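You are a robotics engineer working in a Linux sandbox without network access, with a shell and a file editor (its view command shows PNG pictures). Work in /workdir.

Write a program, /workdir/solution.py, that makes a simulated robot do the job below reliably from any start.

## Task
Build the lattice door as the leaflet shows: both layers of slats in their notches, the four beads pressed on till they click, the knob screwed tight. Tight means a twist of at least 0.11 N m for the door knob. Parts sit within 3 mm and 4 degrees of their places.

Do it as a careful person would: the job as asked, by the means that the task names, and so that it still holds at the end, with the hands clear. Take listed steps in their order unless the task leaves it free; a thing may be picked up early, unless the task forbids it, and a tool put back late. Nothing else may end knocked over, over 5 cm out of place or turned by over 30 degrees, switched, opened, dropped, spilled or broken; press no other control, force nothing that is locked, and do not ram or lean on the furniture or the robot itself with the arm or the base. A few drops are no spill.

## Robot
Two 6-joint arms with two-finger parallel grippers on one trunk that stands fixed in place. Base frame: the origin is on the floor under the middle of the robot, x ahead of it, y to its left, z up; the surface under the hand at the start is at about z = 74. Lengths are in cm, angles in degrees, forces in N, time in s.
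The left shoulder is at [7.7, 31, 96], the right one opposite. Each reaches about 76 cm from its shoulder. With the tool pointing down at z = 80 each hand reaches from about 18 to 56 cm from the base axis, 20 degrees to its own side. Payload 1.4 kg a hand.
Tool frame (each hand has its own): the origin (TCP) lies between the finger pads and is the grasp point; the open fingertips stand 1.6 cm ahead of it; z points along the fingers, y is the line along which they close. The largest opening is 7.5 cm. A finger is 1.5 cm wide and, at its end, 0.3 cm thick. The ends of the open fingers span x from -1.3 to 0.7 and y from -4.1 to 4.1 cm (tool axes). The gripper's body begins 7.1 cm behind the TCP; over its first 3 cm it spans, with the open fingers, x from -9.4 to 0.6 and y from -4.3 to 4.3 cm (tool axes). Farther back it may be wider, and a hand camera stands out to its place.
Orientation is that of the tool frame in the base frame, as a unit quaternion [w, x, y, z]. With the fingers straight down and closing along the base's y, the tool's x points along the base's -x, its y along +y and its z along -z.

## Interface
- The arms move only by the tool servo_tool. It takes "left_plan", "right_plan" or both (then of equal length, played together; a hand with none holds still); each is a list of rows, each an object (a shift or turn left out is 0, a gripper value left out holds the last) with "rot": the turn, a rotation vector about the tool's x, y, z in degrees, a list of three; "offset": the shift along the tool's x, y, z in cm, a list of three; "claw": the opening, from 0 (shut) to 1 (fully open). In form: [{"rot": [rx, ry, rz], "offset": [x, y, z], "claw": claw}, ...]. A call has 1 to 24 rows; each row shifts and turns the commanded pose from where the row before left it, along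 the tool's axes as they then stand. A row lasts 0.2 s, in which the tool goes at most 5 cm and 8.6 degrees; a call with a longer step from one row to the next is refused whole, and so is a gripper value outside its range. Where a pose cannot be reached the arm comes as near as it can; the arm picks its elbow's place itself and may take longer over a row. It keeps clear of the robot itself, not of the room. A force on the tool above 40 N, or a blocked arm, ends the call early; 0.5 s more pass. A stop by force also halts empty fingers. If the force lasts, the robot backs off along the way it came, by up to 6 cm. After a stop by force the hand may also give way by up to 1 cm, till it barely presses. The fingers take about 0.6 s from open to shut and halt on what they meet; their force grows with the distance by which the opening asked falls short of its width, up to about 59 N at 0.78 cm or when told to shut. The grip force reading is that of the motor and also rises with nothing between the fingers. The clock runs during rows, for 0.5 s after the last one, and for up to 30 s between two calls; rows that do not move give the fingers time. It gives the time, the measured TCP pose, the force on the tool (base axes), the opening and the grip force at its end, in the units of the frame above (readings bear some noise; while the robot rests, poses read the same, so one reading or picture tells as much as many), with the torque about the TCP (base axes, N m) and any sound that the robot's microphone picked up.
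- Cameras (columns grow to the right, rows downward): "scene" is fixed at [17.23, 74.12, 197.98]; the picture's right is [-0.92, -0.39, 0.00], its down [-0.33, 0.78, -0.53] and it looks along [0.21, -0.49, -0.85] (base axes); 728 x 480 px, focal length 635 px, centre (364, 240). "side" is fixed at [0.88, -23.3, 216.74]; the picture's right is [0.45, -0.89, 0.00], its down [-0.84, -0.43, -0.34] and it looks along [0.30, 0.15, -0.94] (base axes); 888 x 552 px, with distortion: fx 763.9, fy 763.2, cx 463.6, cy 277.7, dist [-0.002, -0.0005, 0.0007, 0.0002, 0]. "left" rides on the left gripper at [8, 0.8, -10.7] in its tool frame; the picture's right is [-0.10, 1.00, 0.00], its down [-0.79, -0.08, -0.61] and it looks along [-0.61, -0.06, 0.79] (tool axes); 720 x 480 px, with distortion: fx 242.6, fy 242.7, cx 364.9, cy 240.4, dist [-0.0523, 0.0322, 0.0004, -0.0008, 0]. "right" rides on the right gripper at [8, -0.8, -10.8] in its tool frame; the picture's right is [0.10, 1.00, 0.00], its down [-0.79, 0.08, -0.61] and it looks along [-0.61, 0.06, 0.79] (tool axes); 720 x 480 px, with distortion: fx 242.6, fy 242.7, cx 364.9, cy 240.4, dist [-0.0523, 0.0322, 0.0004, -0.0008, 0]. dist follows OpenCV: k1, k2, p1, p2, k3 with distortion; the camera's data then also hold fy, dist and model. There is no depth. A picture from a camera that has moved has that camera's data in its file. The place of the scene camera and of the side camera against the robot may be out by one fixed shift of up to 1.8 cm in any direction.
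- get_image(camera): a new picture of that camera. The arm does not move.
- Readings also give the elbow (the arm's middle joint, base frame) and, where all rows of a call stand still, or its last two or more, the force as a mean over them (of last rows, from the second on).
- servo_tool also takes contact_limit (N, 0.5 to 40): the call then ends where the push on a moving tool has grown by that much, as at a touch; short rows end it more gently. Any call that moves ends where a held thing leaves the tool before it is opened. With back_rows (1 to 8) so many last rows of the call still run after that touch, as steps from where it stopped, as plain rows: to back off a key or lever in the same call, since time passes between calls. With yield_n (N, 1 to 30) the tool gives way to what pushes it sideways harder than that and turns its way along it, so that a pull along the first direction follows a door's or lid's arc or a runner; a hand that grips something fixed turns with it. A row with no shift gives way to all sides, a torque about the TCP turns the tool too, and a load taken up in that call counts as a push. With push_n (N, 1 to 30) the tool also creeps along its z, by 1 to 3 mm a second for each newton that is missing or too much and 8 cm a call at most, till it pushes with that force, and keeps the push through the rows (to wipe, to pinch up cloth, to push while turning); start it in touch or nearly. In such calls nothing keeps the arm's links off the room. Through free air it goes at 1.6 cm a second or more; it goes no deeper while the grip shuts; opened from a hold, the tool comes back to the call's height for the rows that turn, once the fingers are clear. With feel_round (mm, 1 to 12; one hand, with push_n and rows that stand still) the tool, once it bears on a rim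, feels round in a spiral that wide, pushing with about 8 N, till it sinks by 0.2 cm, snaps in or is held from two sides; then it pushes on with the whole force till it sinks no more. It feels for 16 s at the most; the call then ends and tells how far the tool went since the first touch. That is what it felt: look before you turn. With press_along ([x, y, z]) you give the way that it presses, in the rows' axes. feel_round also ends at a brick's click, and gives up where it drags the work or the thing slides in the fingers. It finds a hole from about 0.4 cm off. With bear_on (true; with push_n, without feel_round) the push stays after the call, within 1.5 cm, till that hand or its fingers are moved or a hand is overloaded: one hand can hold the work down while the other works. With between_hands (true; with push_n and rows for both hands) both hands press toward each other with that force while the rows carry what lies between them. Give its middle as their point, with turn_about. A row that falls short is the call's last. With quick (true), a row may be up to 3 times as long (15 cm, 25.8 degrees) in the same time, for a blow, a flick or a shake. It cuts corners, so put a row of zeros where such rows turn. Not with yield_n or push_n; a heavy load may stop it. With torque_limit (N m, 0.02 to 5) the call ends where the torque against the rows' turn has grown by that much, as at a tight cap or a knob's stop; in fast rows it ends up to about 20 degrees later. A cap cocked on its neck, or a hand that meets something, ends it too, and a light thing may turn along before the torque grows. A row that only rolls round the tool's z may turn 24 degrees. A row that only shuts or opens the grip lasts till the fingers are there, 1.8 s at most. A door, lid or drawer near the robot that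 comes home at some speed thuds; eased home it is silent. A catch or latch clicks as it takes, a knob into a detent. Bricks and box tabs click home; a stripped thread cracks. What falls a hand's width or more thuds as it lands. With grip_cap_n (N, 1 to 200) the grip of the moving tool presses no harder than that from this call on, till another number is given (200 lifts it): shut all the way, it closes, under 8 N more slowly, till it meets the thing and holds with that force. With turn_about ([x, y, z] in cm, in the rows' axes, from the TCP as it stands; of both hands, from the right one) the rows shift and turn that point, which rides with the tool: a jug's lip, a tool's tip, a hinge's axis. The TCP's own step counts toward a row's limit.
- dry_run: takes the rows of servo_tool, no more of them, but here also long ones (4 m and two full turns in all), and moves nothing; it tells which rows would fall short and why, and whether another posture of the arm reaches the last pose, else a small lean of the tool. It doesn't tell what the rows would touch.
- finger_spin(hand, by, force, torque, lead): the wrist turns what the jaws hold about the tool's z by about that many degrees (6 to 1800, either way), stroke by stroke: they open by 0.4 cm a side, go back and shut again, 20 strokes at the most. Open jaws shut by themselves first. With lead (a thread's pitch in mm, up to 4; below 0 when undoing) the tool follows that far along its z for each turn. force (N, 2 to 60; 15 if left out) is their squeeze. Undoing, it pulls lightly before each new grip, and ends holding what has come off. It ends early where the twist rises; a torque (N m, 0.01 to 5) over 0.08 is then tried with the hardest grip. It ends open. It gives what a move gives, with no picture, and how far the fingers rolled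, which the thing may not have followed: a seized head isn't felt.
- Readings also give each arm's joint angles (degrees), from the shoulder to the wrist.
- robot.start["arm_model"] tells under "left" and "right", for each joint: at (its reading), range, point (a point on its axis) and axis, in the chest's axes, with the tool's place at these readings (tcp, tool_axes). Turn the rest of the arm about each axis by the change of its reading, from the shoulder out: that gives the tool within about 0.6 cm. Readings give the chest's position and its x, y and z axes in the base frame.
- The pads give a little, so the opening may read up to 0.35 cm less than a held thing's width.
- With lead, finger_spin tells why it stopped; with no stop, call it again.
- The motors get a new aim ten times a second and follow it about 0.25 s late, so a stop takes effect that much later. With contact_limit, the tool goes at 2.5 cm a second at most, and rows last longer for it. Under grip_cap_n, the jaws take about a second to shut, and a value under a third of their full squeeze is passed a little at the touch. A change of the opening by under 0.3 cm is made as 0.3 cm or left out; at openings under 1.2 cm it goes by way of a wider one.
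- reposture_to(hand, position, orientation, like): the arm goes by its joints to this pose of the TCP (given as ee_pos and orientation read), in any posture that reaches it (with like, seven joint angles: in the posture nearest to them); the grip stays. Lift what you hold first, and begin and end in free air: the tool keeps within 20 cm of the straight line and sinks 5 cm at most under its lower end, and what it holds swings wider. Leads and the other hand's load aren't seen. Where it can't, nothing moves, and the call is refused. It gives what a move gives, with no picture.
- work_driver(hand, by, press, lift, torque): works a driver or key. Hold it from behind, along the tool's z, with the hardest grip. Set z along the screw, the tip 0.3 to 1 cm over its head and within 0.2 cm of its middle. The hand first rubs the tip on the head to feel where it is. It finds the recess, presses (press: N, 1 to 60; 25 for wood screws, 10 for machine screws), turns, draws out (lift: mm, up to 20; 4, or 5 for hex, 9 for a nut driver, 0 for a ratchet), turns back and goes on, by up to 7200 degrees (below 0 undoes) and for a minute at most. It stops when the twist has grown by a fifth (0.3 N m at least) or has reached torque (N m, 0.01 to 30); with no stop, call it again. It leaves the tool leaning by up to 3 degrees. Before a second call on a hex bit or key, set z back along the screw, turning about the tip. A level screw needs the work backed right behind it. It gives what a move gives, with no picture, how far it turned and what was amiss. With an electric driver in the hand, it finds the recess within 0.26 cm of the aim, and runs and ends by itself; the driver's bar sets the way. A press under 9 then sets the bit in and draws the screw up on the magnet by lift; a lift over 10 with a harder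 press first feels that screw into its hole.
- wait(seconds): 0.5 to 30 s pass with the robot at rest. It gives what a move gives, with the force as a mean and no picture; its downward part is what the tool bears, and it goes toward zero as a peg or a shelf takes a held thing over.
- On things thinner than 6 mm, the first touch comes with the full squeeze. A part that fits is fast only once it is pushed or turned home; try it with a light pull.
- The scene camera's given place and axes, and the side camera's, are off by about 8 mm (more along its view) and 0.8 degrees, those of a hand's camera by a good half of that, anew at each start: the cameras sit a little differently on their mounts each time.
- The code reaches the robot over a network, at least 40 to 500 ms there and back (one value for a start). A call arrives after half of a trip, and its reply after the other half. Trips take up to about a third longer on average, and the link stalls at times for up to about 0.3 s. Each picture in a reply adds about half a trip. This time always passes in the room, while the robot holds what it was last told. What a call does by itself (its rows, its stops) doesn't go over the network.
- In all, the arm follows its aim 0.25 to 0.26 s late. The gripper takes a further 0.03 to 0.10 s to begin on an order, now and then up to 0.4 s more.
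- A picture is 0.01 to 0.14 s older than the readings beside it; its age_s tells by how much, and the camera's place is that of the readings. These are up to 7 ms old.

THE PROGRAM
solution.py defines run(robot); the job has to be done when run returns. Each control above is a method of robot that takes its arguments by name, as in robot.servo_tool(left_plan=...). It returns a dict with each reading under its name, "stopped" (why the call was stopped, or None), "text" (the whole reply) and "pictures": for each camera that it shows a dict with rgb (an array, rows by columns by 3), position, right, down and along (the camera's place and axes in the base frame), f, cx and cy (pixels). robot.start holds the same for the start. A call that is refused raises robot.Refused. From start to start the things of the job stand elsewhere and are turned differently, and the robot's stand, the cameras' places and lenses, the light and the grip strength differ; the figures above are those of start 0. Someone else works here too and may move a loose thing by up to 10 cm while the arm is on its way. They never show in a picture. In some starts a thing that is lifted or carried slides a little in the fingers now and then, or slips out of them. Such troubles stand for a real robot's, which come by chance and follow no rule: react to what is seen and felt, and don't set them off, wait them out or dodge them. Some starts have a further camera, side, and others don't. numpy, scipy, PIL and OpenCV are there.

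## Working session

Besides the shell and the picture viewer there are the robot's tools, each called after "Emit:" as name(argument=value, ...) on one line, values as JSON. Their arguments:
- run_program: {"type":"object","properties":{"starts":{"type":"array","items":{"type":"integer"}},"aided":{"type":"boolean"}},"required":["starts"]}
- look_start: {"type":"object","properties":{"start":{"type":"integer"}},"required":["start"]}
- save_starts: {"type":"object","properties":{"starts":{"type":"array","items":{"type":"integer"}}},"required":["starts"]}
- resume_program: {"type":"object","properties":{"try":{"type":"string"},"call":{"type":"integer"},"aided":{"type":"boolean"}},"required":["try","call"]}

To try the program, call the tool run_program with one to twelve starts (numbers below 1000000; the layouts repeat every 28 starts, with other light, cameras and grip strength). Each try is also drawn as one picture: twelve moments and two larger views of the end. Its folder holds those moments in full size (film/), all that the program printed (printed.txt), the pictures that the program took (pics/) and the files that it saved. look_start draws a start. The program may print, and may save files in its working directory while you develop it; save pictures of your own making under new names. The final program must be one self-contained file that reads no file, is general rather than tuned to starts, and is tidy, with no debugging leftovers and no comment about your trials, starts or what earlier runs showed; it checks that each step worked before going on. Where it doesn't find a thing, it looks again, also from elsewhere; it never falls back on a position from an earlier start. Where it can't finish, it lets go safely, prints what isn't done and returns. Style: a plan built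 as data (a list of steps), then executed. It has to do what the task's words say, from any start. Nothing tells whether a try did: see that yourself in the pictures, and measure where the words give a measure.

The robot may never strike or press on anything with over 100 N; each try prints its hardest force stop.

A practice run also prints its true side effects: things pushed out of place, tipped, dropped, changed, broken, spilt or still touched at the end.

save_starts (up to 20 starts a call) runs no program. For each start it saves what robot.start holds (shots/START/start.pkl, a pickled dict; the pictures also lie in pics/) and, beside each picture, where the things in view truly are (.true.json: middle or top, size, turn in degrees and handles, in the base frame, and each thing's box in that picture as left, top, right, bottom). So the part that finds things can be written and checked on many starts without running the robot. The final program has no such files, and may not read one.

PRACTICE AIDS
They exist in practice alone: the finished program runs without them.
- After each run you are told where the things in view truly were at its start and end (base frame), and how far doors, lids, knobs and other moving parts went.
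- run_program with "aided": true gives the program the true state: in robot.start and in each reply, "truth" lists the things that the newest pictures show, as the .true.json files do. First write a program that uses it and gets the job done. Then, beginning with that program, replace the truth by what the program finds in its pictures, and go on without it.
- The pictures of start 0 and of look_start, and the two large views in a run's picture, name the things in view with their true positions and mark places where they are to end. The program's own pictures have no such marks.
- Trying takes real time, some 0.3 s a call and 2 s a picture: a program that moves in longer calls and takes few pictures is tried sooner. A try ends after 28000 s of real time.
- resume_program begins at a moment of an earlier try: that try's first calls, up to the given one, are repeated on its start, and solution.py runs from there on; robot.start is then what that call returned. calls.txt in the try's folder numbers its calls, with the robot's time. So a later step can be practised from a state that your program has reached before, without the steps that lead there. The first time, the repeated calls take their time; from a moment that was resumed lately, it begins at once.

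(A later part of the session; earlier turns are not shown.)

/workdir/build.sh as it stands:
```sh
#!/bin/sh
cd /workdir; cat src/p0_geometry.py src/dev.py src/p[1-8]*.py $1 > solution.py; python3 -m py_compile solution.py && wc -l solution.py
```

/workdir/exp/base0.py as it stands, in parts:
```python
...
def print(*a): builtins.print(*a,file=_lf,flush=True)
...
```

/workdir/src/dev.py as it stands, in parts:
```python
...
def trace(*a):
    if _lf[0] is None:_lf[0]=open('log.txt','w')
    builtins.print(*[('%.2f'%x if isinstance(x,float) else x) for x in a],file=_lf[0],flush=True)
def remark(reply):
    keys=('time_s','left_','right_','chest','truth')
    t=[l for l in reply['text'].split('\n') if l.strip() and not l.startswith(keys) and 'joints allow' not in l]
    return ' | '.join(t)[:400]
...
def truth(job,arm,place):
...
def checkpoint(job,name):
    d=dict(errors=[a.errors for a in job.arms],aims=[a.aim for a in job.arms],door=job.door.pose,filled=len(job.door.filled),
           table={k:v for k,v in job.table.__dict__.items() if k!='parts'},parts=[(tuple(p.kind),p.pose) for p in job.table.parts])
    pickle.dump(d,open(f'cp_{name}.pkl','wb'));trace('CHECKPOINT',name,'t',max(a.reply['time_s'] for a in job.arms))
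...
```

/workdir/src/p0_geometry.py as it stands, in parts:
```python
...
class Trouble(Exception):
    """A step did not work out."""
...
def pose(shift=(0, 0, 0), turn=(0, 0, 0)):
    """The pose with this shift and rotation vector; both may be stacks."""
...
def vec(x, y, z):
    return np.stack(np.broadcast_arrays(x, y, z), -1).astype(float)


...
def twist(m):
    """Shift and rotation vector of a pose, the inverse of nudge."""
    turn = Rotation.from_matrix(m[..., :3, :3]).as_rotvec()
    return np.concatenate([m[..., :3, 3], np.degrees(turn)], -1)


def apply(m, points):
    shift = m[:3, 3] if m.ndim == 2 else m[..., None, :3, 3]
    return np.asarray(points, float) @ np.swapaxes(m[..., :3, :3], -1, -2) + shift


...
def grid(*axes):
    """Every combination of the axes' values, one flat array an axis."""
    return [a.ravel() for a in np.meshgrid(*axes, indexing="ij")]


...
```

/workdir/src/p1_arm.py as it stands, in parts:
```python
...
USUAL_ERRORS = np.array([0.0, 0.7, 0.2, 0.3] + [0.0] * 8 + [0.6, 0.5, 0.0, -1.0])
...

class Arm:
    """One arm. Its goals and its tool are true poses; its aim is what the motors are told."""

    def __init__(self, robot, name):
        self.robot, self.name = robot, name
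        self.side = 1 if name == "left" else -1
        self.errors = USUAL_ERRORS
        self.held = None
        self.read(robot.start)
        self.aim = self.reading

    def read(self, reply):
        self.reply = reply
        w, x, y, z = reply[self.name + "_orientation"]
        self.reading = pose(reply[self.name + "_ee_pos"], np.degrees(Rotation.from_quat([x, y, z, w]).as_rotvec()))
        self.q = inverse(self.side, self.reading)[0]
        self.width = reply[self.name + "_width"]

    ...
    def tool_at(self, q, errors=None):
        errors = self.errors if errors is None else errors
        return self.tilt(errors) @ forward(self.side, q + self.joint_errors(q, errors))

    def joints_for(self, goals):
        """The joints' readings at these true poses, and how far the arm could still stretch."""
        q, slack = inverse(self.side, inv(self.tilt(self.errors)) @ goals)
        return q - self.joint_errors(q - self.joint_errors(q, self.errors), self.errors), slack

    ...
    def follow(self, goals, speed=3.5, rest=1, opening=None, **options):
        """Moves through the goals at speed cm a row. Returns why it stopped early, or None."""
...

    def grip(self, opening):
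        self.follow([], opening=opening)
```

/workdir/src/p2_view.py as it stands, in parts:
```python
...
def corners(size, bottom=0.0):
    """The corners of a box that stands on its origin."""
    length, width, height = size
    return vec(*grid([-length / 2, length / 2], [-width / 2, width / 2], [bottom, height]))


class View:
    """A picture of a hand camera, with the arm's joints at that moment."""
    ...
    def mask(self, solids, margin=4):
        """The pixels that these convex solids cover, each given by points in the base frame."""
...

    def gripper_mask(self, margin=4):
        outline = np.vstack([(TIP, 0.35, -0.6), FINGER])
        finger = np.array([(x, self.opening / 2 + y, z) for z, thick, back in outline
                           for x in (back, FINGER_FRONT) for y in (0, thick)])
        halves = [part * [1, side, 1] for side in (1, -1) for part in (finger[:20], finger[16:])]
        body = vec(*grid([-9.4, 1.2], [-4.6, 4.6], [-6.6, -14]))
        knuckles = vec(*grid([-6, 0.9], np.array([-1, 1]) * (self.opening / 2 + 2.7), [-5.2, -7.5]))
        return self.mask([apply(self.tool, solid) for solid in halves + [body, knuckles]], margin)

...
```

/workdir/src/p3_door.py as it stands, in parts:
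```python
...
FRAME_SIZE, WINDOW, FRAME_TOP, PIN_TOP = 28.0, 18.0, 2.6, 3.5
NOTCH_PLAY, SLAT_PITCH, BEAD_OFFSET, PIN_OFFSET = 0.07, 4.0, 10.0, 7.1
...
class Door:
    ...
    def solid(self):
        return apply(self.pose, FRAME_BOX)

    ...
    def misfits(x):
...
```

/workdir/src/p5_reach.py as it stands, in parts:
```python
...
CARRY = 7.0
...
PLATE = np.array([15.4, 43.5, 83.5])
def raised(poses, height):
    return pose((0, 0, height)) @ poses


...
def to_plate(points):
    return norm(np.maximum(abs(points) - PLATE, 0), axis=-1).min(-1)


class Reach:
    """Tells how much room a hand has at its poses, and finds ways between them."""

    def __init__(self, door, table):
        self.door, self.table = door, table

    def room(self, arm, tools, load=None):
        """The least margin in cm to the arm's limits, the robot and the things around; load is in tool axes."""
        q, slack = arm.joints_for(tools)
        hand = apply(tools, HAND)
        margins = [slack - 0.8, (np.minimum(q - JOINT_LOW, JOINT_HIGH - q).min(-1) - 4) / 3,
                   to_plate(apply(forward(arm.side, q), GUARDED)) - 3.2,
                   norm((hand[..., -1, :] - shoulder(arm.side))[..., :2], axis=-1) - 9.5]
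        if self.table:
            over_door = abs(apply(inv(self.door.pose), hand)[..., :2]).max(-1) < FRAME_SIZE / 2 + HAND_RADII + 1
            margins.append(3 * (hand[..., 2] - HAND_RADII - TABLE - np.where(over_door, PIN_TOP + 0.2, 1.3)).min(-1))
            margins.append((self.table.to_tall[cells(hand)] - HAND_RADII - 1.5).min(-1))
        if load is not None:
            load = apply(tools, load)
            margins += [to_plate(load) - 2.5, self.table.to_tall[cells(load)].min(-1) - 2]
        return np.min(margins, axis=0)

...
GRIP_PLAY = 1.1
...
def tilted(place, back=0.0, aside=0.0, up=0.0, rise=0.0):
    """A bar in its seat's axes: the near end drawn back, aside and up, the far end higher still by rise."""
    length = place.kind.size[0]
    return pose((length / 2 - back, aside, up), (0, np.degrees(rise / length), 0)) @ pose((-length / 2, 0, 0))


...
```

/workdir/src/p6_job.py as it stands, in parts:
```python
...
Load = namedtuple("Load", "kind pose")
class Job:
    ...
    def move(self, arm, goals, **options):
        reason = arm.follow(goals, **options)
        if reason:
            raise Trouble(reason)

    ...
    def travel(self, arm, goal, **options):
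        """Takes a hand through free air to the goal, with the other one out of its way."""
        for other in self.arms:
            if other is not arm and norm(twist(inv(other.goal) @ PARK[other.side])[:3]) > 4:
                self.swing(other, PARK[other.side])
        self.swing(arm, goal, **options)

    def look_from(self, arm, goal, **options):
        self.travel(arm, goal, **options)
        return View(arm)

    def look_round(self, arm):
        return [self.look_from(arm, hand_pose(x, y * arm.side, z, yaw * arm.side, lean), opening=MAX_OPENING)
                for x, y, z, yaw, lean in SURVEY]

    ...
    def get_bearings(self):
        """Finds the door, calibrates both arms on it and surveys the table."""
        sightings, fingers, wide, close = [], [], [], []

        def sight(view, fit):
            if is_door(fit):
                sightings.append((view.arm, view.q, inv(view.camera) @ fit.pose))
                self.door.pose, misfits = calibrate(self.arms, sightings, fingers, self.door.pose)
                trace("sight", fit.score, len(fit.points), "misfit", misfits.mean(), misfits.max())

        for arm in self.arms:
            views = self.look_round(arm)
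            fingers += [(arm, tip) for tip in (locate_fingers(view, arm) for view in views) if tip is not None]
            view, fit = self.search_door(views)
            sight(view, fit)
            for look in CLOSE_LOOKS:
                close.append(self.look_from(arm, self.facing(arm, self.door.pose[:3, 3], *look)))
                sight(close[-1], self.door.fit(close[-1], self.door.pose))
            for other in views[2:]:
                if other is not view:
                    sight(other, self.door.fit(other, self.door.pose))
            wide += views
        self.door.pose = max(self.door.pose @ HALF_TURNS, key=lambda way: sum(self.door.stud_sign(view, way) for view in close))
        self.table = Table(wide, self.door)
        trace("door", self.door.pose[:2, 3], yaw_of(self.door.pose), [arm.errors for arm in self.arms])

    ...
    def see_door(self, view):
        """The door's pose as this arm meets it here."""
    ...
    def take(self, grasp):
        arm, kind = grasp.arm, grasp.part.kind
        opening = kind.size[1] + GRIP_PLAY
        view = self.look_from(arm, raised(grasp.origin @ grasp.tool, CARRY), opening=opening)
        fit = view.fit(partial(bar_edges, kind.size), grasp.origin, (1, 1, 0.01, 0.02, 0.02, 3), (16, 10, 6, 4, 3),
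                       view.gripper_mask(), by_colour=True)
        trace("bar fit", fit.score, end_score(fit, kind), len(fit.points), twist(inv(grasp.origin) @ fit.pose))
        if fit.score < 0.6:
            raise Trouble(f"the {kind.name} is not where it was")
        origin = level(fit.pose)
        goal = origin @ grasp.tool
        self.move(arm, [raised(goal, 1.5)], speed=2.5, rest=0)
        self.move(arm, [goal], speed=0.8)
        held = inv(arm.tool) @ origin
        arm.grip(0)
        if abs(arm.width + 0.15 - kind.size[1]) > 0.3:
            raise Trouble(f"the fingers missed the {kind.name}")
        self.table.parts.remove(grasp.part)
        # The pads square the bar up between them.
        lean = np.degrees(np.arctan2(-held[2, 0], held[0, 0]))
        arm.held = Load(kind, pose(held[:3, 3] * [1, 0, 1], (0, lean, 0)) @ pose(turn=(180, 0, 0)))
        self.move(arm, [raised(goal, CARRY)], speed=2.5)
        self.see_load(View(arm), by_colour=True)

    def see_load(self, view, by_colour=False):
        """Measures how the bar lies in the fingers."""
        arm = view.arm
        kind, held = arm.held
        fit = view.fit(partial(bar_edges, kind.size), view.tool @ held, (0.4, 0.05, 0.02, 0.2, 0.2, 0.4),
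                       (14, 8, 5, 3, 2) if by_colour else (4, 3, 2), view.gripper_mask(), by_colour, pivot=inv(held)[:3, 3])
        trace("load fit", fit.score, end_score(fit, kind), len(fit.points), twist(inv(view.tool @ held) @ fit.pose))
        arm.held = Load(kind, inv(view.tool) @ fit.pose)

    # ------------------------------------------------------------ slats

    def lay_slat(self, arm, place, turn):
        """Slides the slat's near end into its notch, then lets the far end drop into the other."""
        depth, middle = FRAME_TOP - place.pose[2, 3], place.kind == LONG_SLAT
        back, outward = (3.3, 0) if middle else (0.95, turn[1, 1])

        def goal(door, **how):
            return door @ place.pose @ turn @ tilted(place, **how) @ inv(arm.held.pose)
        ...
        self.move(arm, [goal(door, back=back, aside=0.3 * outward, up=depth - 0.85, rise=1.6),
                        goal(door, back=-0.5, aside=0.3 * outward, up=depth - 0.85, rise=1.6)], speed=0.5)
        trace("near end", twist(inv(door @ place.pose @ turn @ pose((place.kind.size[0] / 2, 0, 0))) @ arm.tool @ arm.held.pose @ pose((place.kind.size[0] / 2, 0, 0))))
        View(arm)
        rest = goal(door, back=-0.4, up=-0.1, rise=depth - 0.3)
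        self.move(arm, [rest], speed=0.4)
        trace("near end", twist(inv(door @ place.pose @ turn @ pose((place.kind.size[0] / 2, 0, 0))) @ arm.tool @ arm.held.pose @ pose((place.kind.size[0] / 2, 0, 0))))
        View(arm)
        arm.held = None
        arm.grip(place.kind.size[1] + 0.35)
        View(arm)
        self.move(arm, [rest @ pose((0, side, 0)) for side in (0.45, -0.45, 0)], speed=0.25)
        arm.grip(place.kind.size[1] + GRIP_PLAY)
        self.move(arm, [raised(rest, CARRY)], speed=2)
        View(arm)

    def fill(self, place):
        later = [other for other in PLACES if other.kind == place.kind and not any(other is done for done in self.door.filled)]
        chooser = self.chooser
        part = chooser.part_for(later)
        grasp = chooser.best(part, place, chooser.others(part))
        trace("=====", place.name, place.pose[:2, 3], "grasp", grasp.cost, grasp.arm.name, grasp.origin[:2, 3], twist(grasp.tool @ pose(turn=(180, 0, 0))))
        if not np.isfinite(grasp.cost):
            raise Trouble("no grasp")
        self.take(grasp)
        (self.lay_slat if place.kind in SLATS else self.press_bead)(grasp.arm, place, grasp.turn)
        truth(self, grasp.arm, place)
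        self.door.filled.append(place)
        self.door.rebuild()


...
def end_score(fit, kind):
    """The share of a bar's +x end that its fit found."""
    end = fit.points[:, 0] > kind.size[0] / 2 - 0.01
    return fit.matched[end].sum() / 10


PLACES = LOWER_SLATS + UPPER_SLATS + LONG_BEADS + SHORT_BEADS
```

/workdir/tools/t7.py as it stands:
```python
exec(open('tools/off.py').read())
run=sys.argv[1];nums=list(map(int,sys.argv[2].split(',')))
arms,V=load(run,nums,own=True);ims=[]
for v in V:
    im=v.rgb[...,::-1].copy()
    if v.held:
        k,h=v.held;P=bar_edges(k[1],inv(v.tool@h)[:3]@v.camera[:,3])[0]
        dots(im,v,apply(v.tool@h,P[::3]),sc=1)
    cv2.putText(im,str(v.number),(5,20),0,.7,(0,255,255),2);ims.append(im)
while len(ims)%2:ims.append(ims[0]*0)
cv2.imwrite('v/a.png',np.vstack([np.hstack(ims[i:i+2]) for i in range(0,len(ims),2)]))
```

View /workdir/v/a.png

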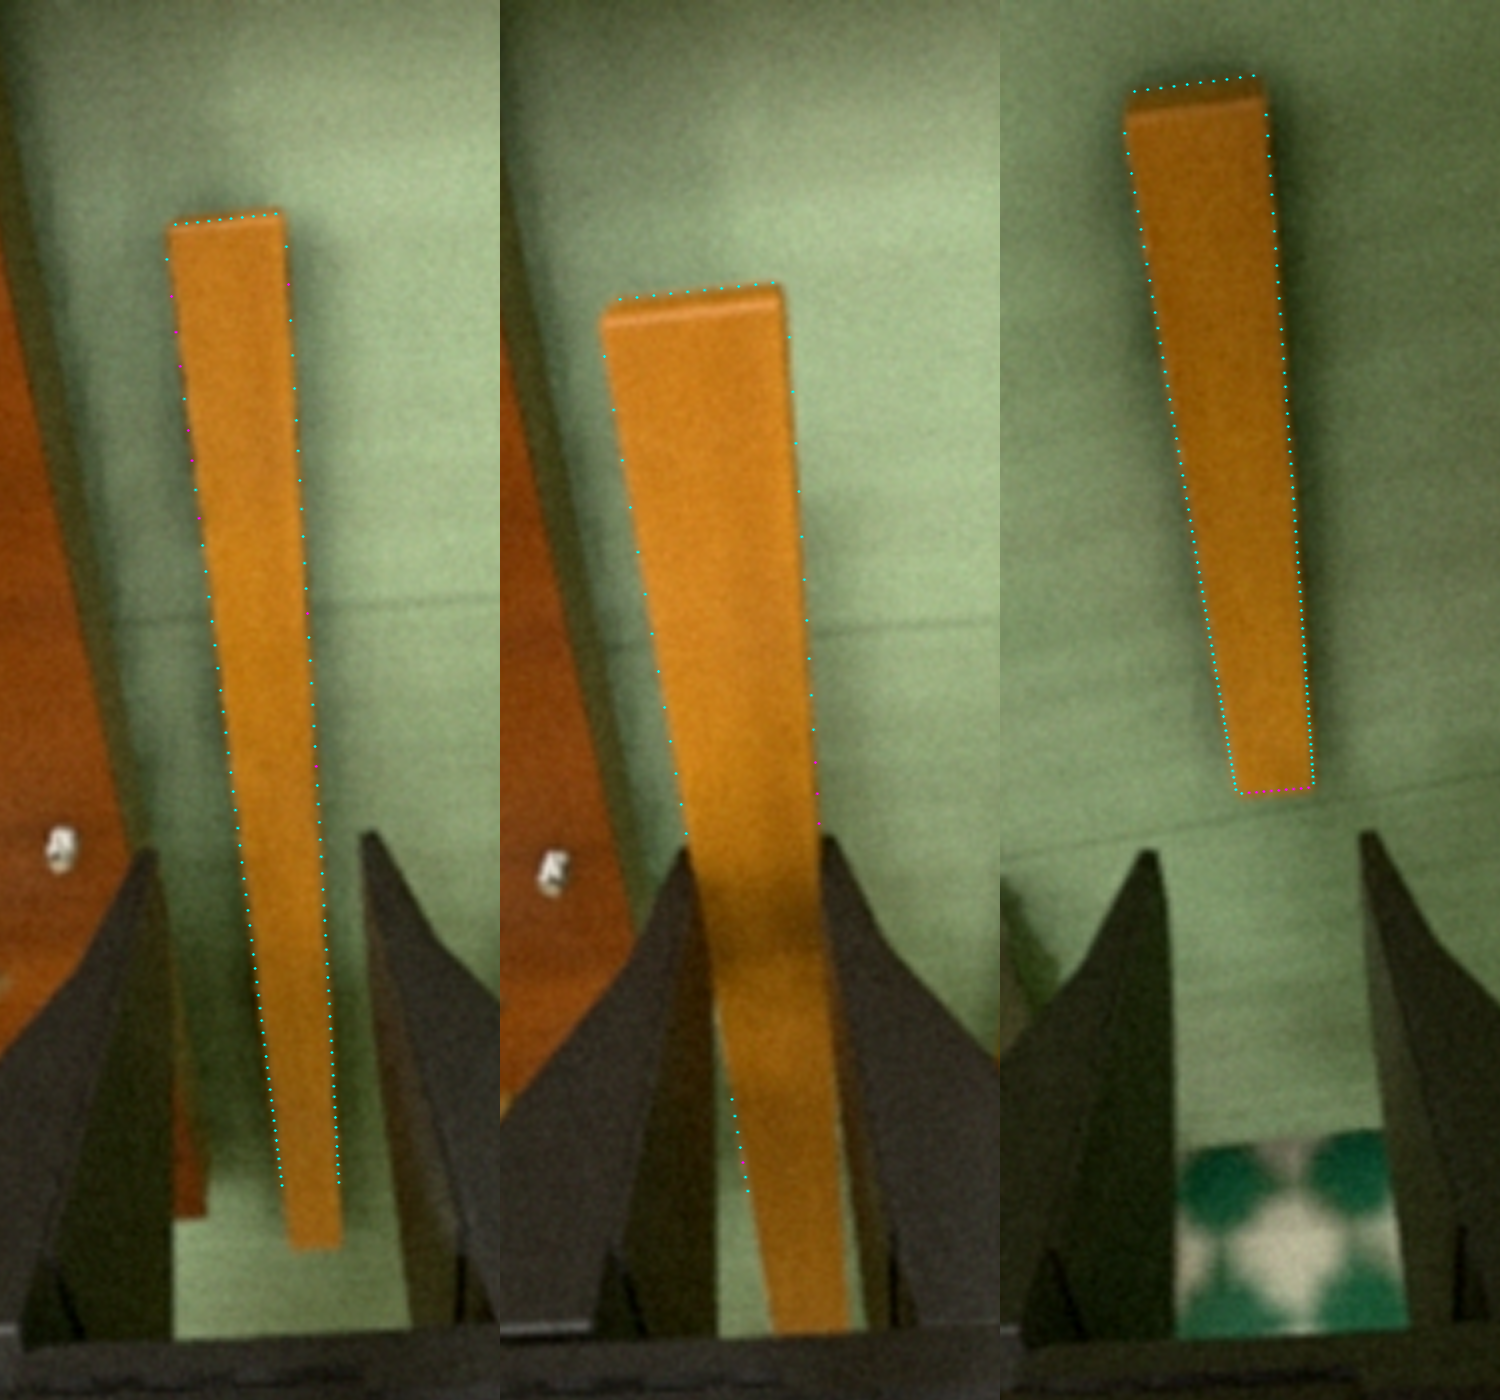

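```bash
cd /workdir; python3 - <<'E'
s=open('src/p2_view.py').read()
s=s.replace('''    def gripper_mask(self, margin=4):
''','''    def body_mask(self, margin=4):
        body = vec(*grid([-9.4, 1.2], [-4.6, 4.6], [-6.6, -14]))
        knuckles = vec(*grid([-6, 0.9], np.array([-1, 1]) * (self.opening / 2 + 2.7), [-5.2, -7.5]))
        return self.mask([apply(self.tool, solid) for solid in (body, knuckles)], margin)

    def gripper_mask(self, margin=4):
''')
s=s.replace('''        body = vec(*grid([-9.4, 1.2], [-4.6, 4.6], [-6.6, -14]))
        knuckles = vec(*grid([-6, 0.9], np.array([-1, 1]) * (self.opening / 2 + 2.7), [-5.2, -7.5]))
        return self.mask([apply(self.tool, solid) for solid in halves + [body, knuckles]], margin)''','''        return self.mask([apply(self.tool, solid) for solid in halves], margin) | self.body_mask(margin)''')
open('src/p2_view.py','w').write(s)
s=open('src/p6_job.py').read()
s=s.replace('''        fit = view.fit(partial(bar_edges, kind.size), grasp.origin, (1, 1, 0.01, 0.02, 0.02, 3), (16, 10, 6, 4, 3),
                       view.gripper_mask(), by_colour=True)
''','''        edges, hidden, spread = partial(bar_edges, kind.size), view.gripper_mask(), (1, 1, 0.01, 0.02, 0.02, 3)
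        fit = view.fit(edges, grasp.origin, spread, (16, 10, 6, 4), hidden, by_colour=True)
        fit = view.fit(edges, fit.pose, spread, (3, 2), hidden)
''')
s=s.replace('''(14, 8, 5, 3, 2) if by_colour else (4, 3, 2), view.gripper_mask(), by_colour, pivot=inv(held)[:3, 3])
''','''(14, 8, 5, 3, 2) if by_colour else (4, 3, 2), view.body_mask(0), by_colour, pivot=inv(held)[:3, 3])
        loose = view.fit(partial(bar_edges, kind.size), view.tool @ held, (0.5, 0.05, 0.4, 0.2, 5, 0.4), (14, 8, 5, 3, 2), view.body_mask(0), pivot=inv(held)[:3, 3])
        trace("loose fit", loose.score, twist(inv(view.tool @ held) @ loose.pose))
''')
s=s.replace('''        View(arm)
        rest =''','''        rest =''').replace('''        View(arm)
        arm.held = None
        arm.grip(place.kind.size[1] + 0.35)
        View(arm)
''','''        arm.held = None
        arm.grip(place.kind.size[1] + 0.35)
''')
s=s.replace('''    def fill(self, place):''','''    def press_bead(self, arm, place, turn):
        def goal(door, **how):
            return door @ place.pose @ turn @ tilted(place, **how) @ inv(arm.held.pose)

        def report(name):
            seat = inv(door @ place.pose @ turn) @ arm.tool @ arm.held.pose
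            trace(name, apply(seat, [(PIN_OFFSET, 0, 0), (-PIN_OFFSET, 0, 0)]).ravel(), "F", arm.reply[arm.name + "_ft_force"])

        self.travel(arm, goal(self.door.pose, up=CARRY - FRAME_TOP))
        arm.settle(goal(self.door.pose, up=1.3))
        for _ in range(2):
            view = View(arm)
            self.see_load(view)
            door = self.see_door(view)
            report("hover")
            arm.settle(goal(door, up=1.2))
        report("hover")
        for up in (0.7, 0.3, 0, -0.5, -1, -1.5, -2, -2.5, -3, -3.5, -4):
            self.move(arm, [goal(door, up=up)], speed=0.3, rest=2)
            report("down %.1f" % up)
            if up in (0, -4):
                View(arm)
                truth(self, arm, place)
        rest = goal(door, up=0)
        self.move(arm, [rest], speed=1)
        arm.held = None
        arm.grip(place.kind.size[1] + GRIP_PLAY)
        self.move(arm, [raised(rest, CARRY - 2)], speed=2)
        View(arm)

    def fill(self, place):''')
open('src/p6_job.py','w').write(s)
s=open('src/p1_arm.py').read()
s=s.replace('''    def grip(self, opening):''','''    def settle(self, goal):
        """Goes to the goal in fading swings of all joints, which leaves less lag from their friction."""
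        fading = np.arange(8, -1, -1) / 8 * (-1) ** np.arange(9)
        return self.follow(self.tool_at(self.joints_for(goal)[0] + fading[:, None] * DITHER), speed=4.5)

    def grip(self, opening):''')
s=s.replace('''

class Arm:''','''DITHER = np.array([0.3, 0.42, -0.6, 0.8, 0.8, 0.8])


class Arm:''',1)
open('src/p1_arm.py','w').write(s)
E
sed -n 26,28p exp/e5.py
cat > exp/e8.py <<'E'


def run(robot):
    job = Job(robot)
    try:
        job.get_bearings()
        for i,place in enumerate(PLACES[:11]):
            checkpoint(job,i)
            job.fill(place)
        checkpoint(job,11)
    except Exception:
        trace(traceback.format_exc());print(traceback.format_exc()[-300:])
E
./build.sh exp/e8.py
```

```text
            rows=[]
            for i in range(10):
                rows+=L.rows(*chain('left',qt+amp*(1-i/10)*(-1)**i*np.array([.5,.7,-1,1.3,1.3,1.3])),5,8.5)+[{'offset':[0,0,0]}]
1129 solution.py
```

Emit:
run_program(starts=[15], aided=true)

```text
start 15: the program ran to its end; ended at 147 s after 100 calls; force stops 0; side effects: lattice slat02 is still touched; picture: runs/014_start15/film.png
truly, at the start (base frame, cm): door frame middle [34.3, 0.2, 75.8], turned -89.0 degrees; long slat middle [38.8, 17.6, 74.4], turned 1.0 degrees; medium slat middle [41.4, 24.3, 74.4], turned -1.0 degrees; medium slat middle [39.0, 28.5, 74.4], turned 0.0 degrees; short slat middle [22.9, 31.7, 74.4], turned 97.0 degrees; short slat middle [59.2, 32.2, 74.4], turned 173.0 degrees; long slat middle [30.2, -19.1, 74.4], turned -178.0 degrees; medium slat middle [36.4, -23.7, 74.4], turned 4.0 degrees; medium slat middle [34.1, -28.6, 74.4], turned -2.0 degrees; short slat middle [56.7, -50.8, 74.4], turned -27.0 degrees; short slat middle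 [52.4, -30.1, 74.4], turned 12.0 degrees; long bead middle [41.1, 39.2, 74.5], turned 177.0 degrees; short bead middle [33.3, 54.2, 74.5], turned 140.0 degrees; long bead middle [36.2, -38.3, 74.5], turned 0.0 degrees; short bead middle [43.4, -43.0, 74.5], turned -88.0 degrees; door knob middle [21.8, 43.4, 75.2], turned 179.0 degrees
truly, at the end (base frame, cm): door frame middle [29.8, 0.5, 75.8], turned -88.0 degrees; long slat middle [38.8, 17.6, 74.4], turned 1.0 degrees; medium slat middle [41.4, 24.3, 74.4], turned -1.0 degrees; medium slat middle [32.7, -3.2, 79.1], turned -44.0 degrees; short slat middle [22.9, 31.7, 74.4], turned 97.0 degrees; short slat middle [59.2, 32.2, 74.4], turned 173.0 degrees; long slat middle [27.8, 2.6, 75.9], turned -43.0 degrees; medium slat middle [32.5, 3.9, 75.2], turned 137.0 degrees; medium slat middle [34.1, -28.6, 74.4], turned -2.0 degrees; short slat middle [56.7, -50.8, 74.4], turned -27.0 degrees; short slat middle [52.4, -30.1, 74.4], turned 12.0 degrees; long bead middle [41.1, 39.2, 74.5], turned 177.0 degrees; short bead middle [33.3, 54.2, 74.5], turned 140.0 degrees; long bead middle [36.2, -38.3, 74.5], turned 0.0 degrees; short bead middle [43.4, -43.0, 74.5], turned -88.0 degrees; door knob middle [21.8, 43.4, 75.2], turned 179.0 degrees
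~~~~~~~~~~~~~~~~~~~~~~~~~~~~~~~~~~~~~~^^^^^^^^^^^^^^^^^^^^^^^^^^^^^^
  File "solution.py", line 1045, in lay_slat
    door = self.see_door(view)
  File "solution.py", line 988, in see_door
    raise Trouble("the door frame is not where it was")
<run_path>.Trouble: the door frame is not where it was
```

```bash
cd /workdir; f=$(ls -d runs/* | tail -1); grep "TRUTH\|=====\|bar fit\|loose\|load fit\|CHECK" $f/log.txt | cut -c1-120;  awk '/CHECKPOINT 10/{p=1} p' $f/log.txt | cut -c1-200 | grep -v "^view" | tail -48
```

```text
CHECKPOINT 0 t 71.30
===== lower long slat [0. 0.] grasp 3.34 right [ 30.51 -21.6 ] [  6.89   0.     1.72  -0.   -15.    -0.  ]
bar fit 0.99 1.00 79 [ 0.15  0.09  0.01 -0.   -0.    0.38]
loose fit 0.85 [ 0.47  0.05  0.4   0.04  6.39 -0.25]
load fit 0.33 0.20 66 [0.22 0.04 0.   0.02 0.04 0.04]
loose fit 0.78 [-0.06 -0.05  1.42 -0.05 12.77 -0.27]
load fit 0.52 0.00 64 [-0.03 -0.07 -0.01  0.02  0.05  0.53]
TRUTH lower long slat [-2.65 -0.08  0.65] yaw -0.00 tilt 6 z [74.0, 77.8] frame [29.8, 0.5, 75.8] -88.00
CHECKPOINT 1 t 100.60
===== lower medium slat [-2.83  2.83] grasp 1.18 right [ 36.43 -26.76] [ 3.41  0.    1.72 -0.   10.   -0.  ]
bar fit 0.89 0.30 117 [ 0.25  0.21 -0.01 -0.   -0.02 -0.18]
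loose fit 0.80 [-0.01  0.05  0.09  0.02  0.95  0.04]
load fit 0.67 1.00 110 [ 0.01  0.05 -0.01  0.02 -0.11  0.15]
loose fit 0.89 [ 0.02 -0.04 -0.06 -0.02 -0.54 -0.28]
load fit 0.88 1.00 110 [ 0.01 -0.03 -0.01 -0.01 -0.09 -0.32]
TRUTH lower medium slat [-0.1   0.08 -0.05] yaw 0.00 tilt 0 z [74.8, 75.7] frame [29.8, 0.5, 75.8] -88.00
CHECKPOINT 2 t 127.60
===== lower medium slat [ 2.83 -2.83] grasp 1.16 left [38.1  26.15] [ 3.3   0.    1.72 -0.    5.   -0.  ]
bar fit 0.94 1.00 140 [ 0.02 -0.08 -0.   -0.   -0.01 -1.36]
loose fit 0.89 [ 0.02  0.02 -0.25 -0.   -0.72 -0.47]
load fit 0.76 1.00 98 [ 0.02 -0.03  0.   -0.01 -0.06 -0.31]
loose fit 0.91 [-0.17  0.05 -0.05  0.01  1.38 -0.09]
load fit 0.86 1.00 97 [-0.14  0.04 -0.02 -0.03  0.27 -0.18]
```

```bash
cd /workdir; f=runs/014_start15; grep "^sight" $f/log.txt | awk '{printf "%s/%s/%s ",$2,$3,$6}'; echo; grep -A2 "^door \[" $f/log.txt; awk '/CHECKPOINT 0/{p=1} /CHECKPOINT 1/{p=0} p' $f/log.txt | cut -c1-200;  grep "^door fit" $f/log.txt; python3 tools/t7.py $f 25,26,27,28
```

```text
0.87/839/0.00 0.91/743/0.04 0.88/759/0.07 0.88/722/0.07 0.85/740/0.08 0.92/780/0.09 0.78/614/5.03 0.93/348/5.03 0.93/625/5.02 0.91/546/5.04 0.77/851/5.02 0.77/813/5.02 0.76/757/5.01 0.70/788/5.01 0.72/775/5.01 0.73/751/5.00 0.63/397/5.00 0.70/771/4.99 0.91/449/4.99 
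door [31.39 -1.13] -93.71 [array([ 3.98,  0.35,  0.55,  1.64,  0.45,  2.15, -0.27,  0.02,  0.12,  0.36, -0.08, -0.24,  0.74,  0.59,  0.09, -0.97]), array([-6.48,  0.41,  0.7 ,  1.18, -1.65, -1.32,  0.42, -0.01, -0.1 , -0.51, -0.38,  0.05,  0.7 ,  0.55, -0.17, -1.09])]
CHECKPOINT 0 t 71.30
costs [3.68 1.58]
CHECKPOINT 0 t 71.30
costs [3.68 1.58]
===== lower long slat [0. 0.] grasp 3.34 right [ 30.51 -21.6 ] [  6.89   0.     1.72  -0.   -15.    -0.  ]
way 7 0 0 lack 0.00
right t 77 at [ 23.71 -20.85  82.57] lag [ 0.04  0.22 -0.15] [ 0.03  0.04 -0.06] w 2.94 
view 25 right
bar fit 0.99 1.00 79 [ 0.15  0.09  0.01 -0.   -0.    0.38]
right t 78 at [ 23.59 -21.04  77.22] lag [ 0.09  0.17 -0.01] [-0.06 -0.07  0.31] w 2.94 
right t 80 at [ 23.66 -21.03  75.93] lag [0.16 0.18 0.21] [-0.06 -0.07  0.31] w 2.94 
right t 80 at [ 23.65 -21.09  75.92] lag [0.16 0.12 0.2 ] [ 0.1  -0.18 -0.02] w 1.70 
right t 82 at [ 23.32 -21.2   81.71] lag [-0.16 -0.01 -1.01] [ 0.34 -0.07 -0.22] w 1.70 
view 26 right
loose fit 0.85 [ 0.47  0.05  0.4   0.04  6.39 -0.25]
load fit 0.33 0.20 66 [0.22 0.04 0.   0.02 0.04 0.04]
way 21 12 0 lack 0.00
right t 87 at [33.55 -3.58 83.09] lag [-0.    0.07 -0.28] [-0.47 -0.14  0.68] w 1.70 
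right t 88 at [33.63 -3.54 80.14] lag [0.08 0.11 0.19] [ 0.53 -0.41  0.68] w 1.70 
view 27 right
loose fit 0.78 [-0.06 -0.05  1.42 -0.05 12.77 -0.27]
load fit 0.52 0.00 64 [-0.03 -0.07 -0.01  0.02  0.05  0.53]
door fit 0.77 666 [-0.08 -0.04  0.06  0.13 -0.24  0.01]
right t 90 at [33.62 -3.45 78.38] lag [0.08 0.12 0.17] [ 0.02 -0.05  0.27] w 1.70 
near end [-3.32  0.11  1.11  0.09  3.26 -0.26]
right t 93 at [35.2  -5.23 78.11] lag [-0.97  1.11 -0.11] [ 0.22 -2.18 -0.66] w 1.70 
near end [-1.03  0.26  0.56  0.1   5.31  0.71]
right t 94 at [35.26 -5.23 77.73] lag [-0.81  1.03  0.59] [ 0.32 -2.42 -0.64] w 1.70 
near end [-0.99  0.31  0.18  0.21  5.35  0.73]
right t 95 at [35.85 -6.14 77.2 ] lag [-0.13  0.18  0.05] [-0.03 -0.57  0.21] w 2.19 
right t 97 at [35.91 -6.1  77.04] lag [-0.08  0.23 -0.11] [-0.08 -0.4   0.14] w 2.19 
right t 98 at [35.91 -6.24 77.05] lag [-0.06  0.09 -0.11] [-0.16 -0.26  0.23] w 2.90 
right t 100 at [35.79 -6.38 83.87] lag [-0.17 -0.06 -0.28] [-0.36 -0.18  0.21] w 2.90 
view 28 right
right t 101 at [35.8  -6.38 83.88] lag [-0.16 -0.06 -0.27] [-0.36 -0.18  0.21] w 2.90 
TRUTH lower long slat [-2.65 -0.08  0.65] yaw -0.00 tilt 6 z [74.0, 77.8] frame [29.8, 0.5, 75.8] -88.00
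door fit 0.77 666 [-0.08 -0.04  0.06  0.13 -0.24  0.01]
door fit 0.71 745 [ 0.49  0.74  0.13  0.29 -0.1   0.31]
door fit 0.24 793 [ -1.55   0.21  -0.79 -10.88   2.16   5.47]
```

View /workdir/v/a.png

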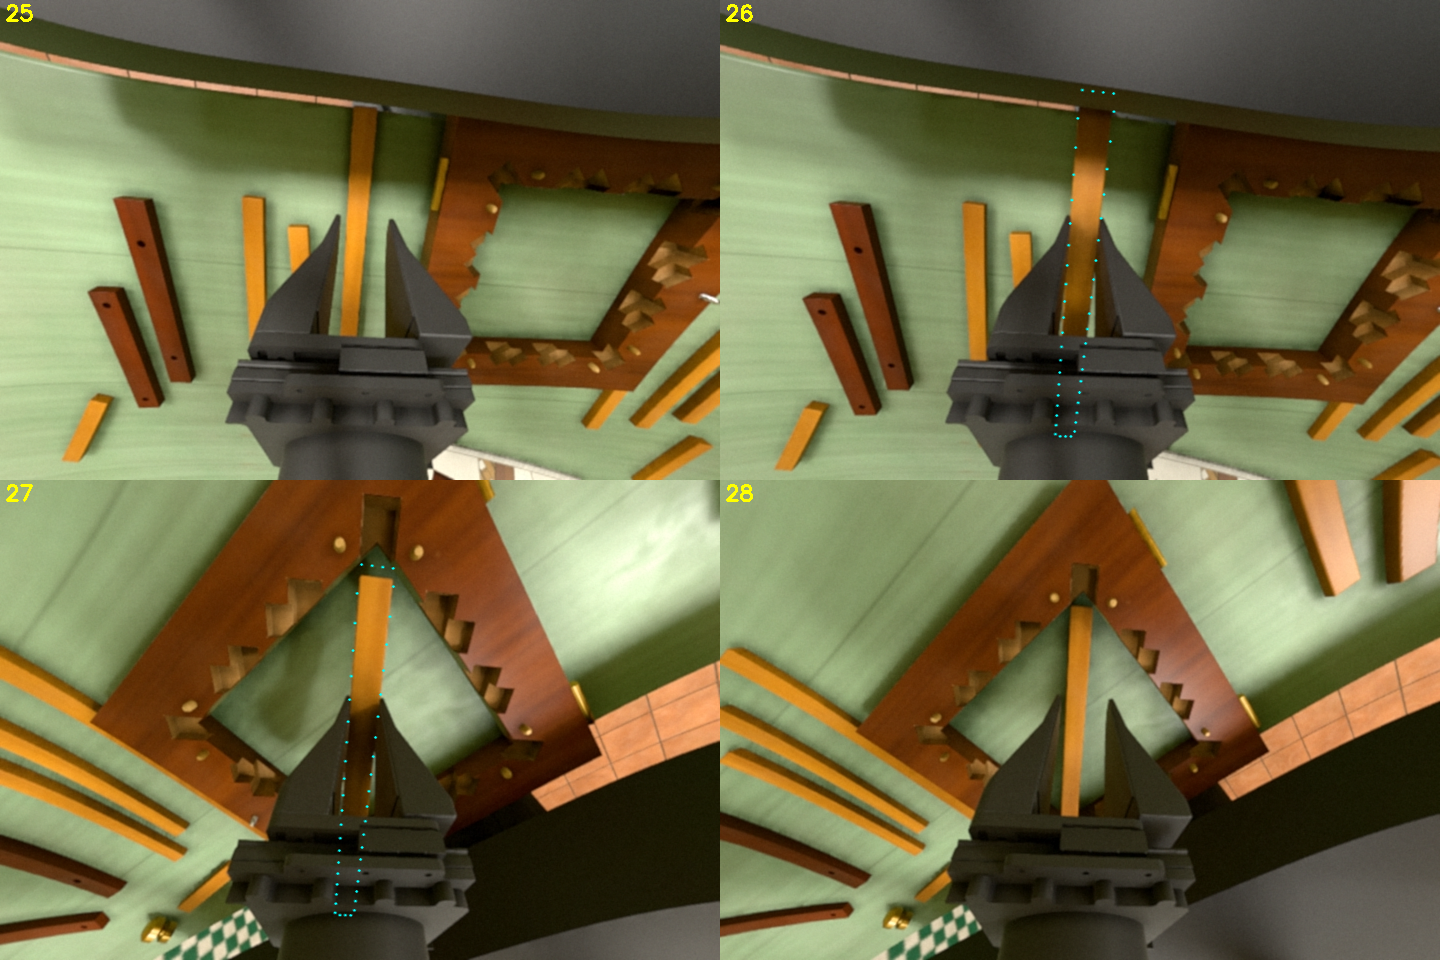

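```bash
cd /workdir; python3 - <<'E'
s=open('src/p1_arm.py').read()
s=s.replace("fading = np.arange(8, -1, -1) / 8 * (-1) ** np.arange(9)","fading = np.repeat(np.arange(8, -1, -1) / 8 * (-1) ** np.arange(9), 2)")
open('src/p1_arm.py','w').write(s)
s=open('src/p5_reach.py').read()
s=s.replace("to_plate(load) - 2.5","to_plate(load) - 2.8")
s=s.replace('''class Reach:''','''def lifting(solid):
    """The shifts that lift a part off the table, first out from under the robot's plate."""
    near = solid[abs(solid[:, 1]) < PLATE[1] + 8, 0].min(initial=100)
    outward = max(PLATE[0] + 4 - near, 0)
    return pose([(0, 0, 1.6), (outward, 0, 1.8), (outward, 0, CARRY)])


class Reach:''')
open('src/p5_reach.py','w').write(s)
s=open('src/p6_job.py').read()
s=s.replace('''misfits.mean(), misfits.max())
''','''misfits.mean(), misfits.max())
                if misfits.max() > 0.6 or abs(view.arm.errors[0]) > 3:
                    raise Trouble("the door frame has moved")
''')
s=s.replace('''        sightings, fingers, wide, close = [], [], [], []
''','''        sightings, fingers, wide, close = [], [], [], []
        self.door.pose = None
        for arm in self.arms:
            arm.errors = USUAL_ERRORS
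''')
s=s.replace('''        self.move(arm, [raised(goal, CARRY)], speed=2.5)
        self.see_load(View(arm), by_colour=True)
''','''        self.move(arm, lifting(apply(origin, corners(kind.size))) @ goal, speed=2.5)
        self.see_load(View(arm))
''')
i=s.index('    def see_load(');j=s.index('    # ------------------------------------------------------------ slats')
s=s[:i]+'''    def see_load(self, view):
        """Measures how the bar lies in the fingers, where it may have slid."""
        arm = view.arm
        kind, held = arm.held
        fit_bar = partial(view.fit, partial(bar_edges, kind.size), hidden=view.body_mask(0), pivot=inv(held)[:3, 3])
        guess, loose = view.tool @ held, (0.6, 0.03, 0.4, 0.1, 6, 0.4)
        steady = fit_bar(guess, (0.4, 0.03, 0.02, 0.1, 0.2, 0.4), (5, 3, 2))
        slid = [fit_bar(start, loose, (8, 5, 3, 2)) for start in (guess, fit_bar(guess, loose, (24, 14, 8), by_colour=True).pose)]
        fit = max([steady._replace(score=steady.score + 0.12)] + slid, key=lambda fit: fit.score + 0.2 * end_score(fit, kind))
        trace("load fit", *[np.r_[f.score, end_score(f, kind), twist(inv(guess) @ f.pose)[[0, 2, 4]]] for f in [steady] + slid], "SLID" * (fit.pose is not steady.pose))
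        arm.held = Load(kind, inv(view.tool) @ fit.pose)

'''+s[j:]
open('src/p6_job.py','w').write(s)
E
sed -i 's/enumerate(PLACES\[:11\])/enumerate(PLACES[10:12])/' exp/e8.py; ./build.sh exp/e8.py
```

```text
1142 solution.py
```

Emit:
run_program(starts=[15], aided=true)

```text
start 15: the program ran to its end; ended at 142 s after 95 calls; force stops 0; side effects: lattice long bead1 is still touched; picture: runs/015_start15/film.png
truly, at the start (base frame, cm): door frame middle [34.3, 0.2, 75.8], turned -89.0 degrees; long slat middle [38.8, 17.6, 74.4], turned 1.0 degrees; medium slat middle [41.4, 24.3, 74.4], turned -1.0 degrees; medium slat middle [39.0, 28.5, 74.4], turned 0.0 degrees; short slat middle [22.9, 31.7, 74.4], turned 97.0 degrees; short slat middle [59.2, 32.2, 74.4], turned 173.0 degrees; long slat middle [30.2, -19.1, 74.4], turned -178.0 degrees; medium slat middle [36.4, -23.7, 74.4], turned 4.0 degrees; medium slat middle [34.1, -28.6, 74.4], turned -2.0 degrees; short slat middle [56.7, -50.8, 74.4], turned -27.0 degrees; short slat middle [52.4, -30.1, 74.4], turned 12.0 degrees; long bead middle [41.1, 39.2, 74.5], turned 177.0 degrees; short bead middle [33.3, 54.2, 74.5], turned 140.0 degrees; long bead middle [36.2, -38.3, 74.5], turned 0.0 degrees; short bead middle [43.4, -43.0, 74.5], turned -88.0 degrees; door knob middle [21.8, 43.4, 75.2], turned 179.0 degrees
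truly, at the end (base frame, cm): door frame middle [34.3, 0.2, 75.8], turned -89.0 degrees; long slat middle [38.8, 17.6, 74.4], turned 1.0 degrees; medium slat middle [41.4, 24.3, 74.4], turned -1.0 degrees; medium slat middle [39.0, 28.5, 74.4], turned 0.0 degrees; short slat middle [22.9, 31.7, 74.4], turned 97.0 degrees; short slat middle [59.2, 32.2, 74.4], turned 173.0 degrees; long slat middle [30.2, -19.1, 74.4], turned -178.0 degrees; medium slat middle [36.4, -23.7, 74.4], turned 4.0 degrees; medium slat middle [34.1, -28.6, 74.4], turned -2.0 degrees; short slat middle [56.7, -50.8, 74.4], turned -27.0 degrees; short slat middle [52.4, -30.1, 74.4], turned 12.0 degrees; long bead middle [44.3, 0.6, 77.3], turned 91.0 degrees; short bead middle [33.3, 54.2, 74.5], turned 140.0 degrees; long bead middle [24.4, 0.2, 78.5], turned 90.0 degrees; short bead middle [43.4, -43.0, 74.5], turned -88.0 degrees; door knob middle [21.8, 43.4, 75.2], turned 179.0 degrees
~~~~~~~~~~~~~~~~~~~~~~~~~~~~~~~~~~~^^^^^^^^^^^^^^^^^^^^^^^^^^^^^^
  File "solution.py", line 1087, in press_bead
    door = self.see_door(view)
  File "solution.py", line 1000, in see_door
    raise Trouble("the door frame is not where it was")
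<run_path>.Trouble: the door frame is not where it was
```

```bash
cd /workdir; f=$(ls -d runs/* | tail -1); awk '/CHECKPOINT 0/{p=1} /CHECKPOINT 1/{p=0} p' $f/log.txt | cut -c1-220 | sed 's/ at \[.*\] w / w /'
```

```text
CHECKPOINT 0 t 70.50
costs [1.42 1.08]
===== long bead [ 0. 10.] grasp 0.98 left [40.61 39.15] [ 4.31  0.    1.72 -0.   10.   -0.  ]
way 14 0 0 lack 0.00
right t 77 w 7.50 
way 6 0 0 lack 0.00
left t 79 w 3.50 
view 25 left
bar fit 0.96 0.70 142 [ 0.09 -0.07 -0.01  0.   -0.01 -0.22]
left t 80 w 3.50 
left t 82 w 3.50 
left t 83 w 2.29 
left t 84 w 2.29 
view 26 left
load fit [ 0.8   1.1   0.12 -0.02 -0.18] [0.75 1.1  0.11 0.45 2.78] [0.76 1.1  0.11 0.46 2.84] 
way 13 0 0 lack 0.00
left t 88 w 2.29 
left t 92 w 2.29 
view 27 left
load fit [0.78 0.7  0.   0.02 0.03] [0.78 0.7  0.   0.09 0.39] [0.74 0.2  0.2  0.1  0.51] 
door fit 0.91 433 [-0.05  0.1   0.13  0.05  0.1   0.13]
hover [ 7.06  0.05  1.04 -7.14  0.08  1.05] F [-0.9, 0.6, -0.4]
left t 97 w 2.29 
view 28 left
load fit [0.8  0.8  0.   0.01 0.05] [ 0.81  0.8  -0.    0.06  0.4 ] [ 0.8   0.8  -0.    0.08  0.45] 
door fit 0.94 432 [ 0.1  -0.08  0.09  0.07  0.08 -0.09]
hover [ 7.14  0.09  0.99 -7.06  0.03  0.96] F [-0.8, 0.6, 2.5]
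left t 101 w 2.29 
hover [ 7.18  0.09  0.95 -7.02  0.07  0.9 ] F [-0.4, -0.5, -0.8]
left t 103 w 2.29 
down 0.7 [ 7.   -0.06  0.87 -7.2  -0.1   0.91] F [-0.6, 1.2, -0.2]
left t 104 w 2.29 
down 0.3 [ 7.09 -0.02  0.43 -7.11 -0.05  0.42] F [-1.2, 0.6, 1.1]
left t 105 w 2.29 
down 0.0 [ 7.09 -0.04  0.08 -7.11 -0.08  0.08] F [-1.3, 1.0, 0.3]
view 29 left
left t 106 w 2.29 
TRUTH long bead [0.12 0.01 0.2 ] yaw 0.00 tilt 0 z [76.8, 77.8] frame [34.3, 0.2, 75.8] -89.00
left t 108 w 2.29 
down -0.5 [ 7.1  -0.06  0.03 -7.1  -0.1   0.03] F [-0.3, -0.5, 3.5]
left t 109 w 2.29 
down -1.0 [ 7.08 -0.06  0.04 -7.12 -0.1   0.04] F [0.4, -0.6, 4.8]
left t 110 w 2.29 
down -1.5 [ 7.06 -0.06  0.01 -7.13 -0.1   0.01] F [-0.1, 0.3, 6.6]
left t 112 w 2.29 
down -2.0 [ 7.05 -0.04 -0.03 -7.15 -0.08 -0.02] F [1.7, 0.4, 8.8]
left t 113 w 2.29 
down -2.5 [ 7.05 -0.05 -0.06 -7.15 -0.08 -0.05] F [-1.2, 2.0, 8.7]
left t 114 w 2.29 
down -3.0 [ 7.05 -0.07 -0.09 -7.15 -0.1  -0.08] F [-1.9, 1.5, 11.5]
left t 116 w 2.29 
down -3.5 [ 7.05 -0.08 -0.13 -7.15 -0.11 -0.12] F [-1.4, 1.4, 14.1]
left t 117 w 2.29 
down -4.0 [ 7.06 -0.08 -0.19 -7.14 -0.12 -0.15] F [-1.9, 1.5, 16.4]
view 30 left
left t 118 w 2.29 
TRUTH long bead [0.12 0.01 0.1 ] yaw 0.00 tilt 0 z [76.7, 77.8] frame [34.3, 0.2, 75.8] -89.00
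left t 120 w 2.29 
left t 121 w 3.49 
left t 122 w 3.49 
view 31 left
left t 123 w 3.49 
TRUTH long bead [0.12 0.01 0.2 ] yaw 0.00 tilt 0 z [76.8, 77.8] frame [34.3, 0.2, 75.8] -89.00
```

```bash
cd /workdir; grep -n " 10[456]\.[0-9] s" runs/015_start15/calls.txt; cat > exp/e9.py <<'E'


def run(robot):
    a=Arm(robot,'left')
    down=(a.reading[:3,:3].T@[0,0,-1]).tolist()
    for n in (15,20,25,30,30):
        r=robot.servo_tool(left_plan=[{'offset':[0,0,0]}]*8,push_n=n,press_along=down)
        a.read(r);trace(n,'t',r['time_s'],a.reading[:3,3],r['left_ft_force'],remark(r),[t['foot_top_z'] for t in r['truth'] if 'long bead' in t['name']])
    r=robot.servo_tool(left_plan=[{'offset':[0,0,0]}]*4)
    a.read(r);trace(n,'t',r['time_s'],a.reading[:3,3],r['left_ft_force'],remark(r),[t['foot_top_z'] for t in r['truth'] if 'long bead' in t['name']])
    trace(r['text'][:900])
E
./build.sh exp/e9.py; python3 tools/t7.py runs/015_start15 27,29,31,34
```

```text
66:66 104.1 s servo_tool
67:67 105.4 s servo_tool
68:68 105.5 s get_image
69:69 106.3 s servo_tool
1141 solution.py
```

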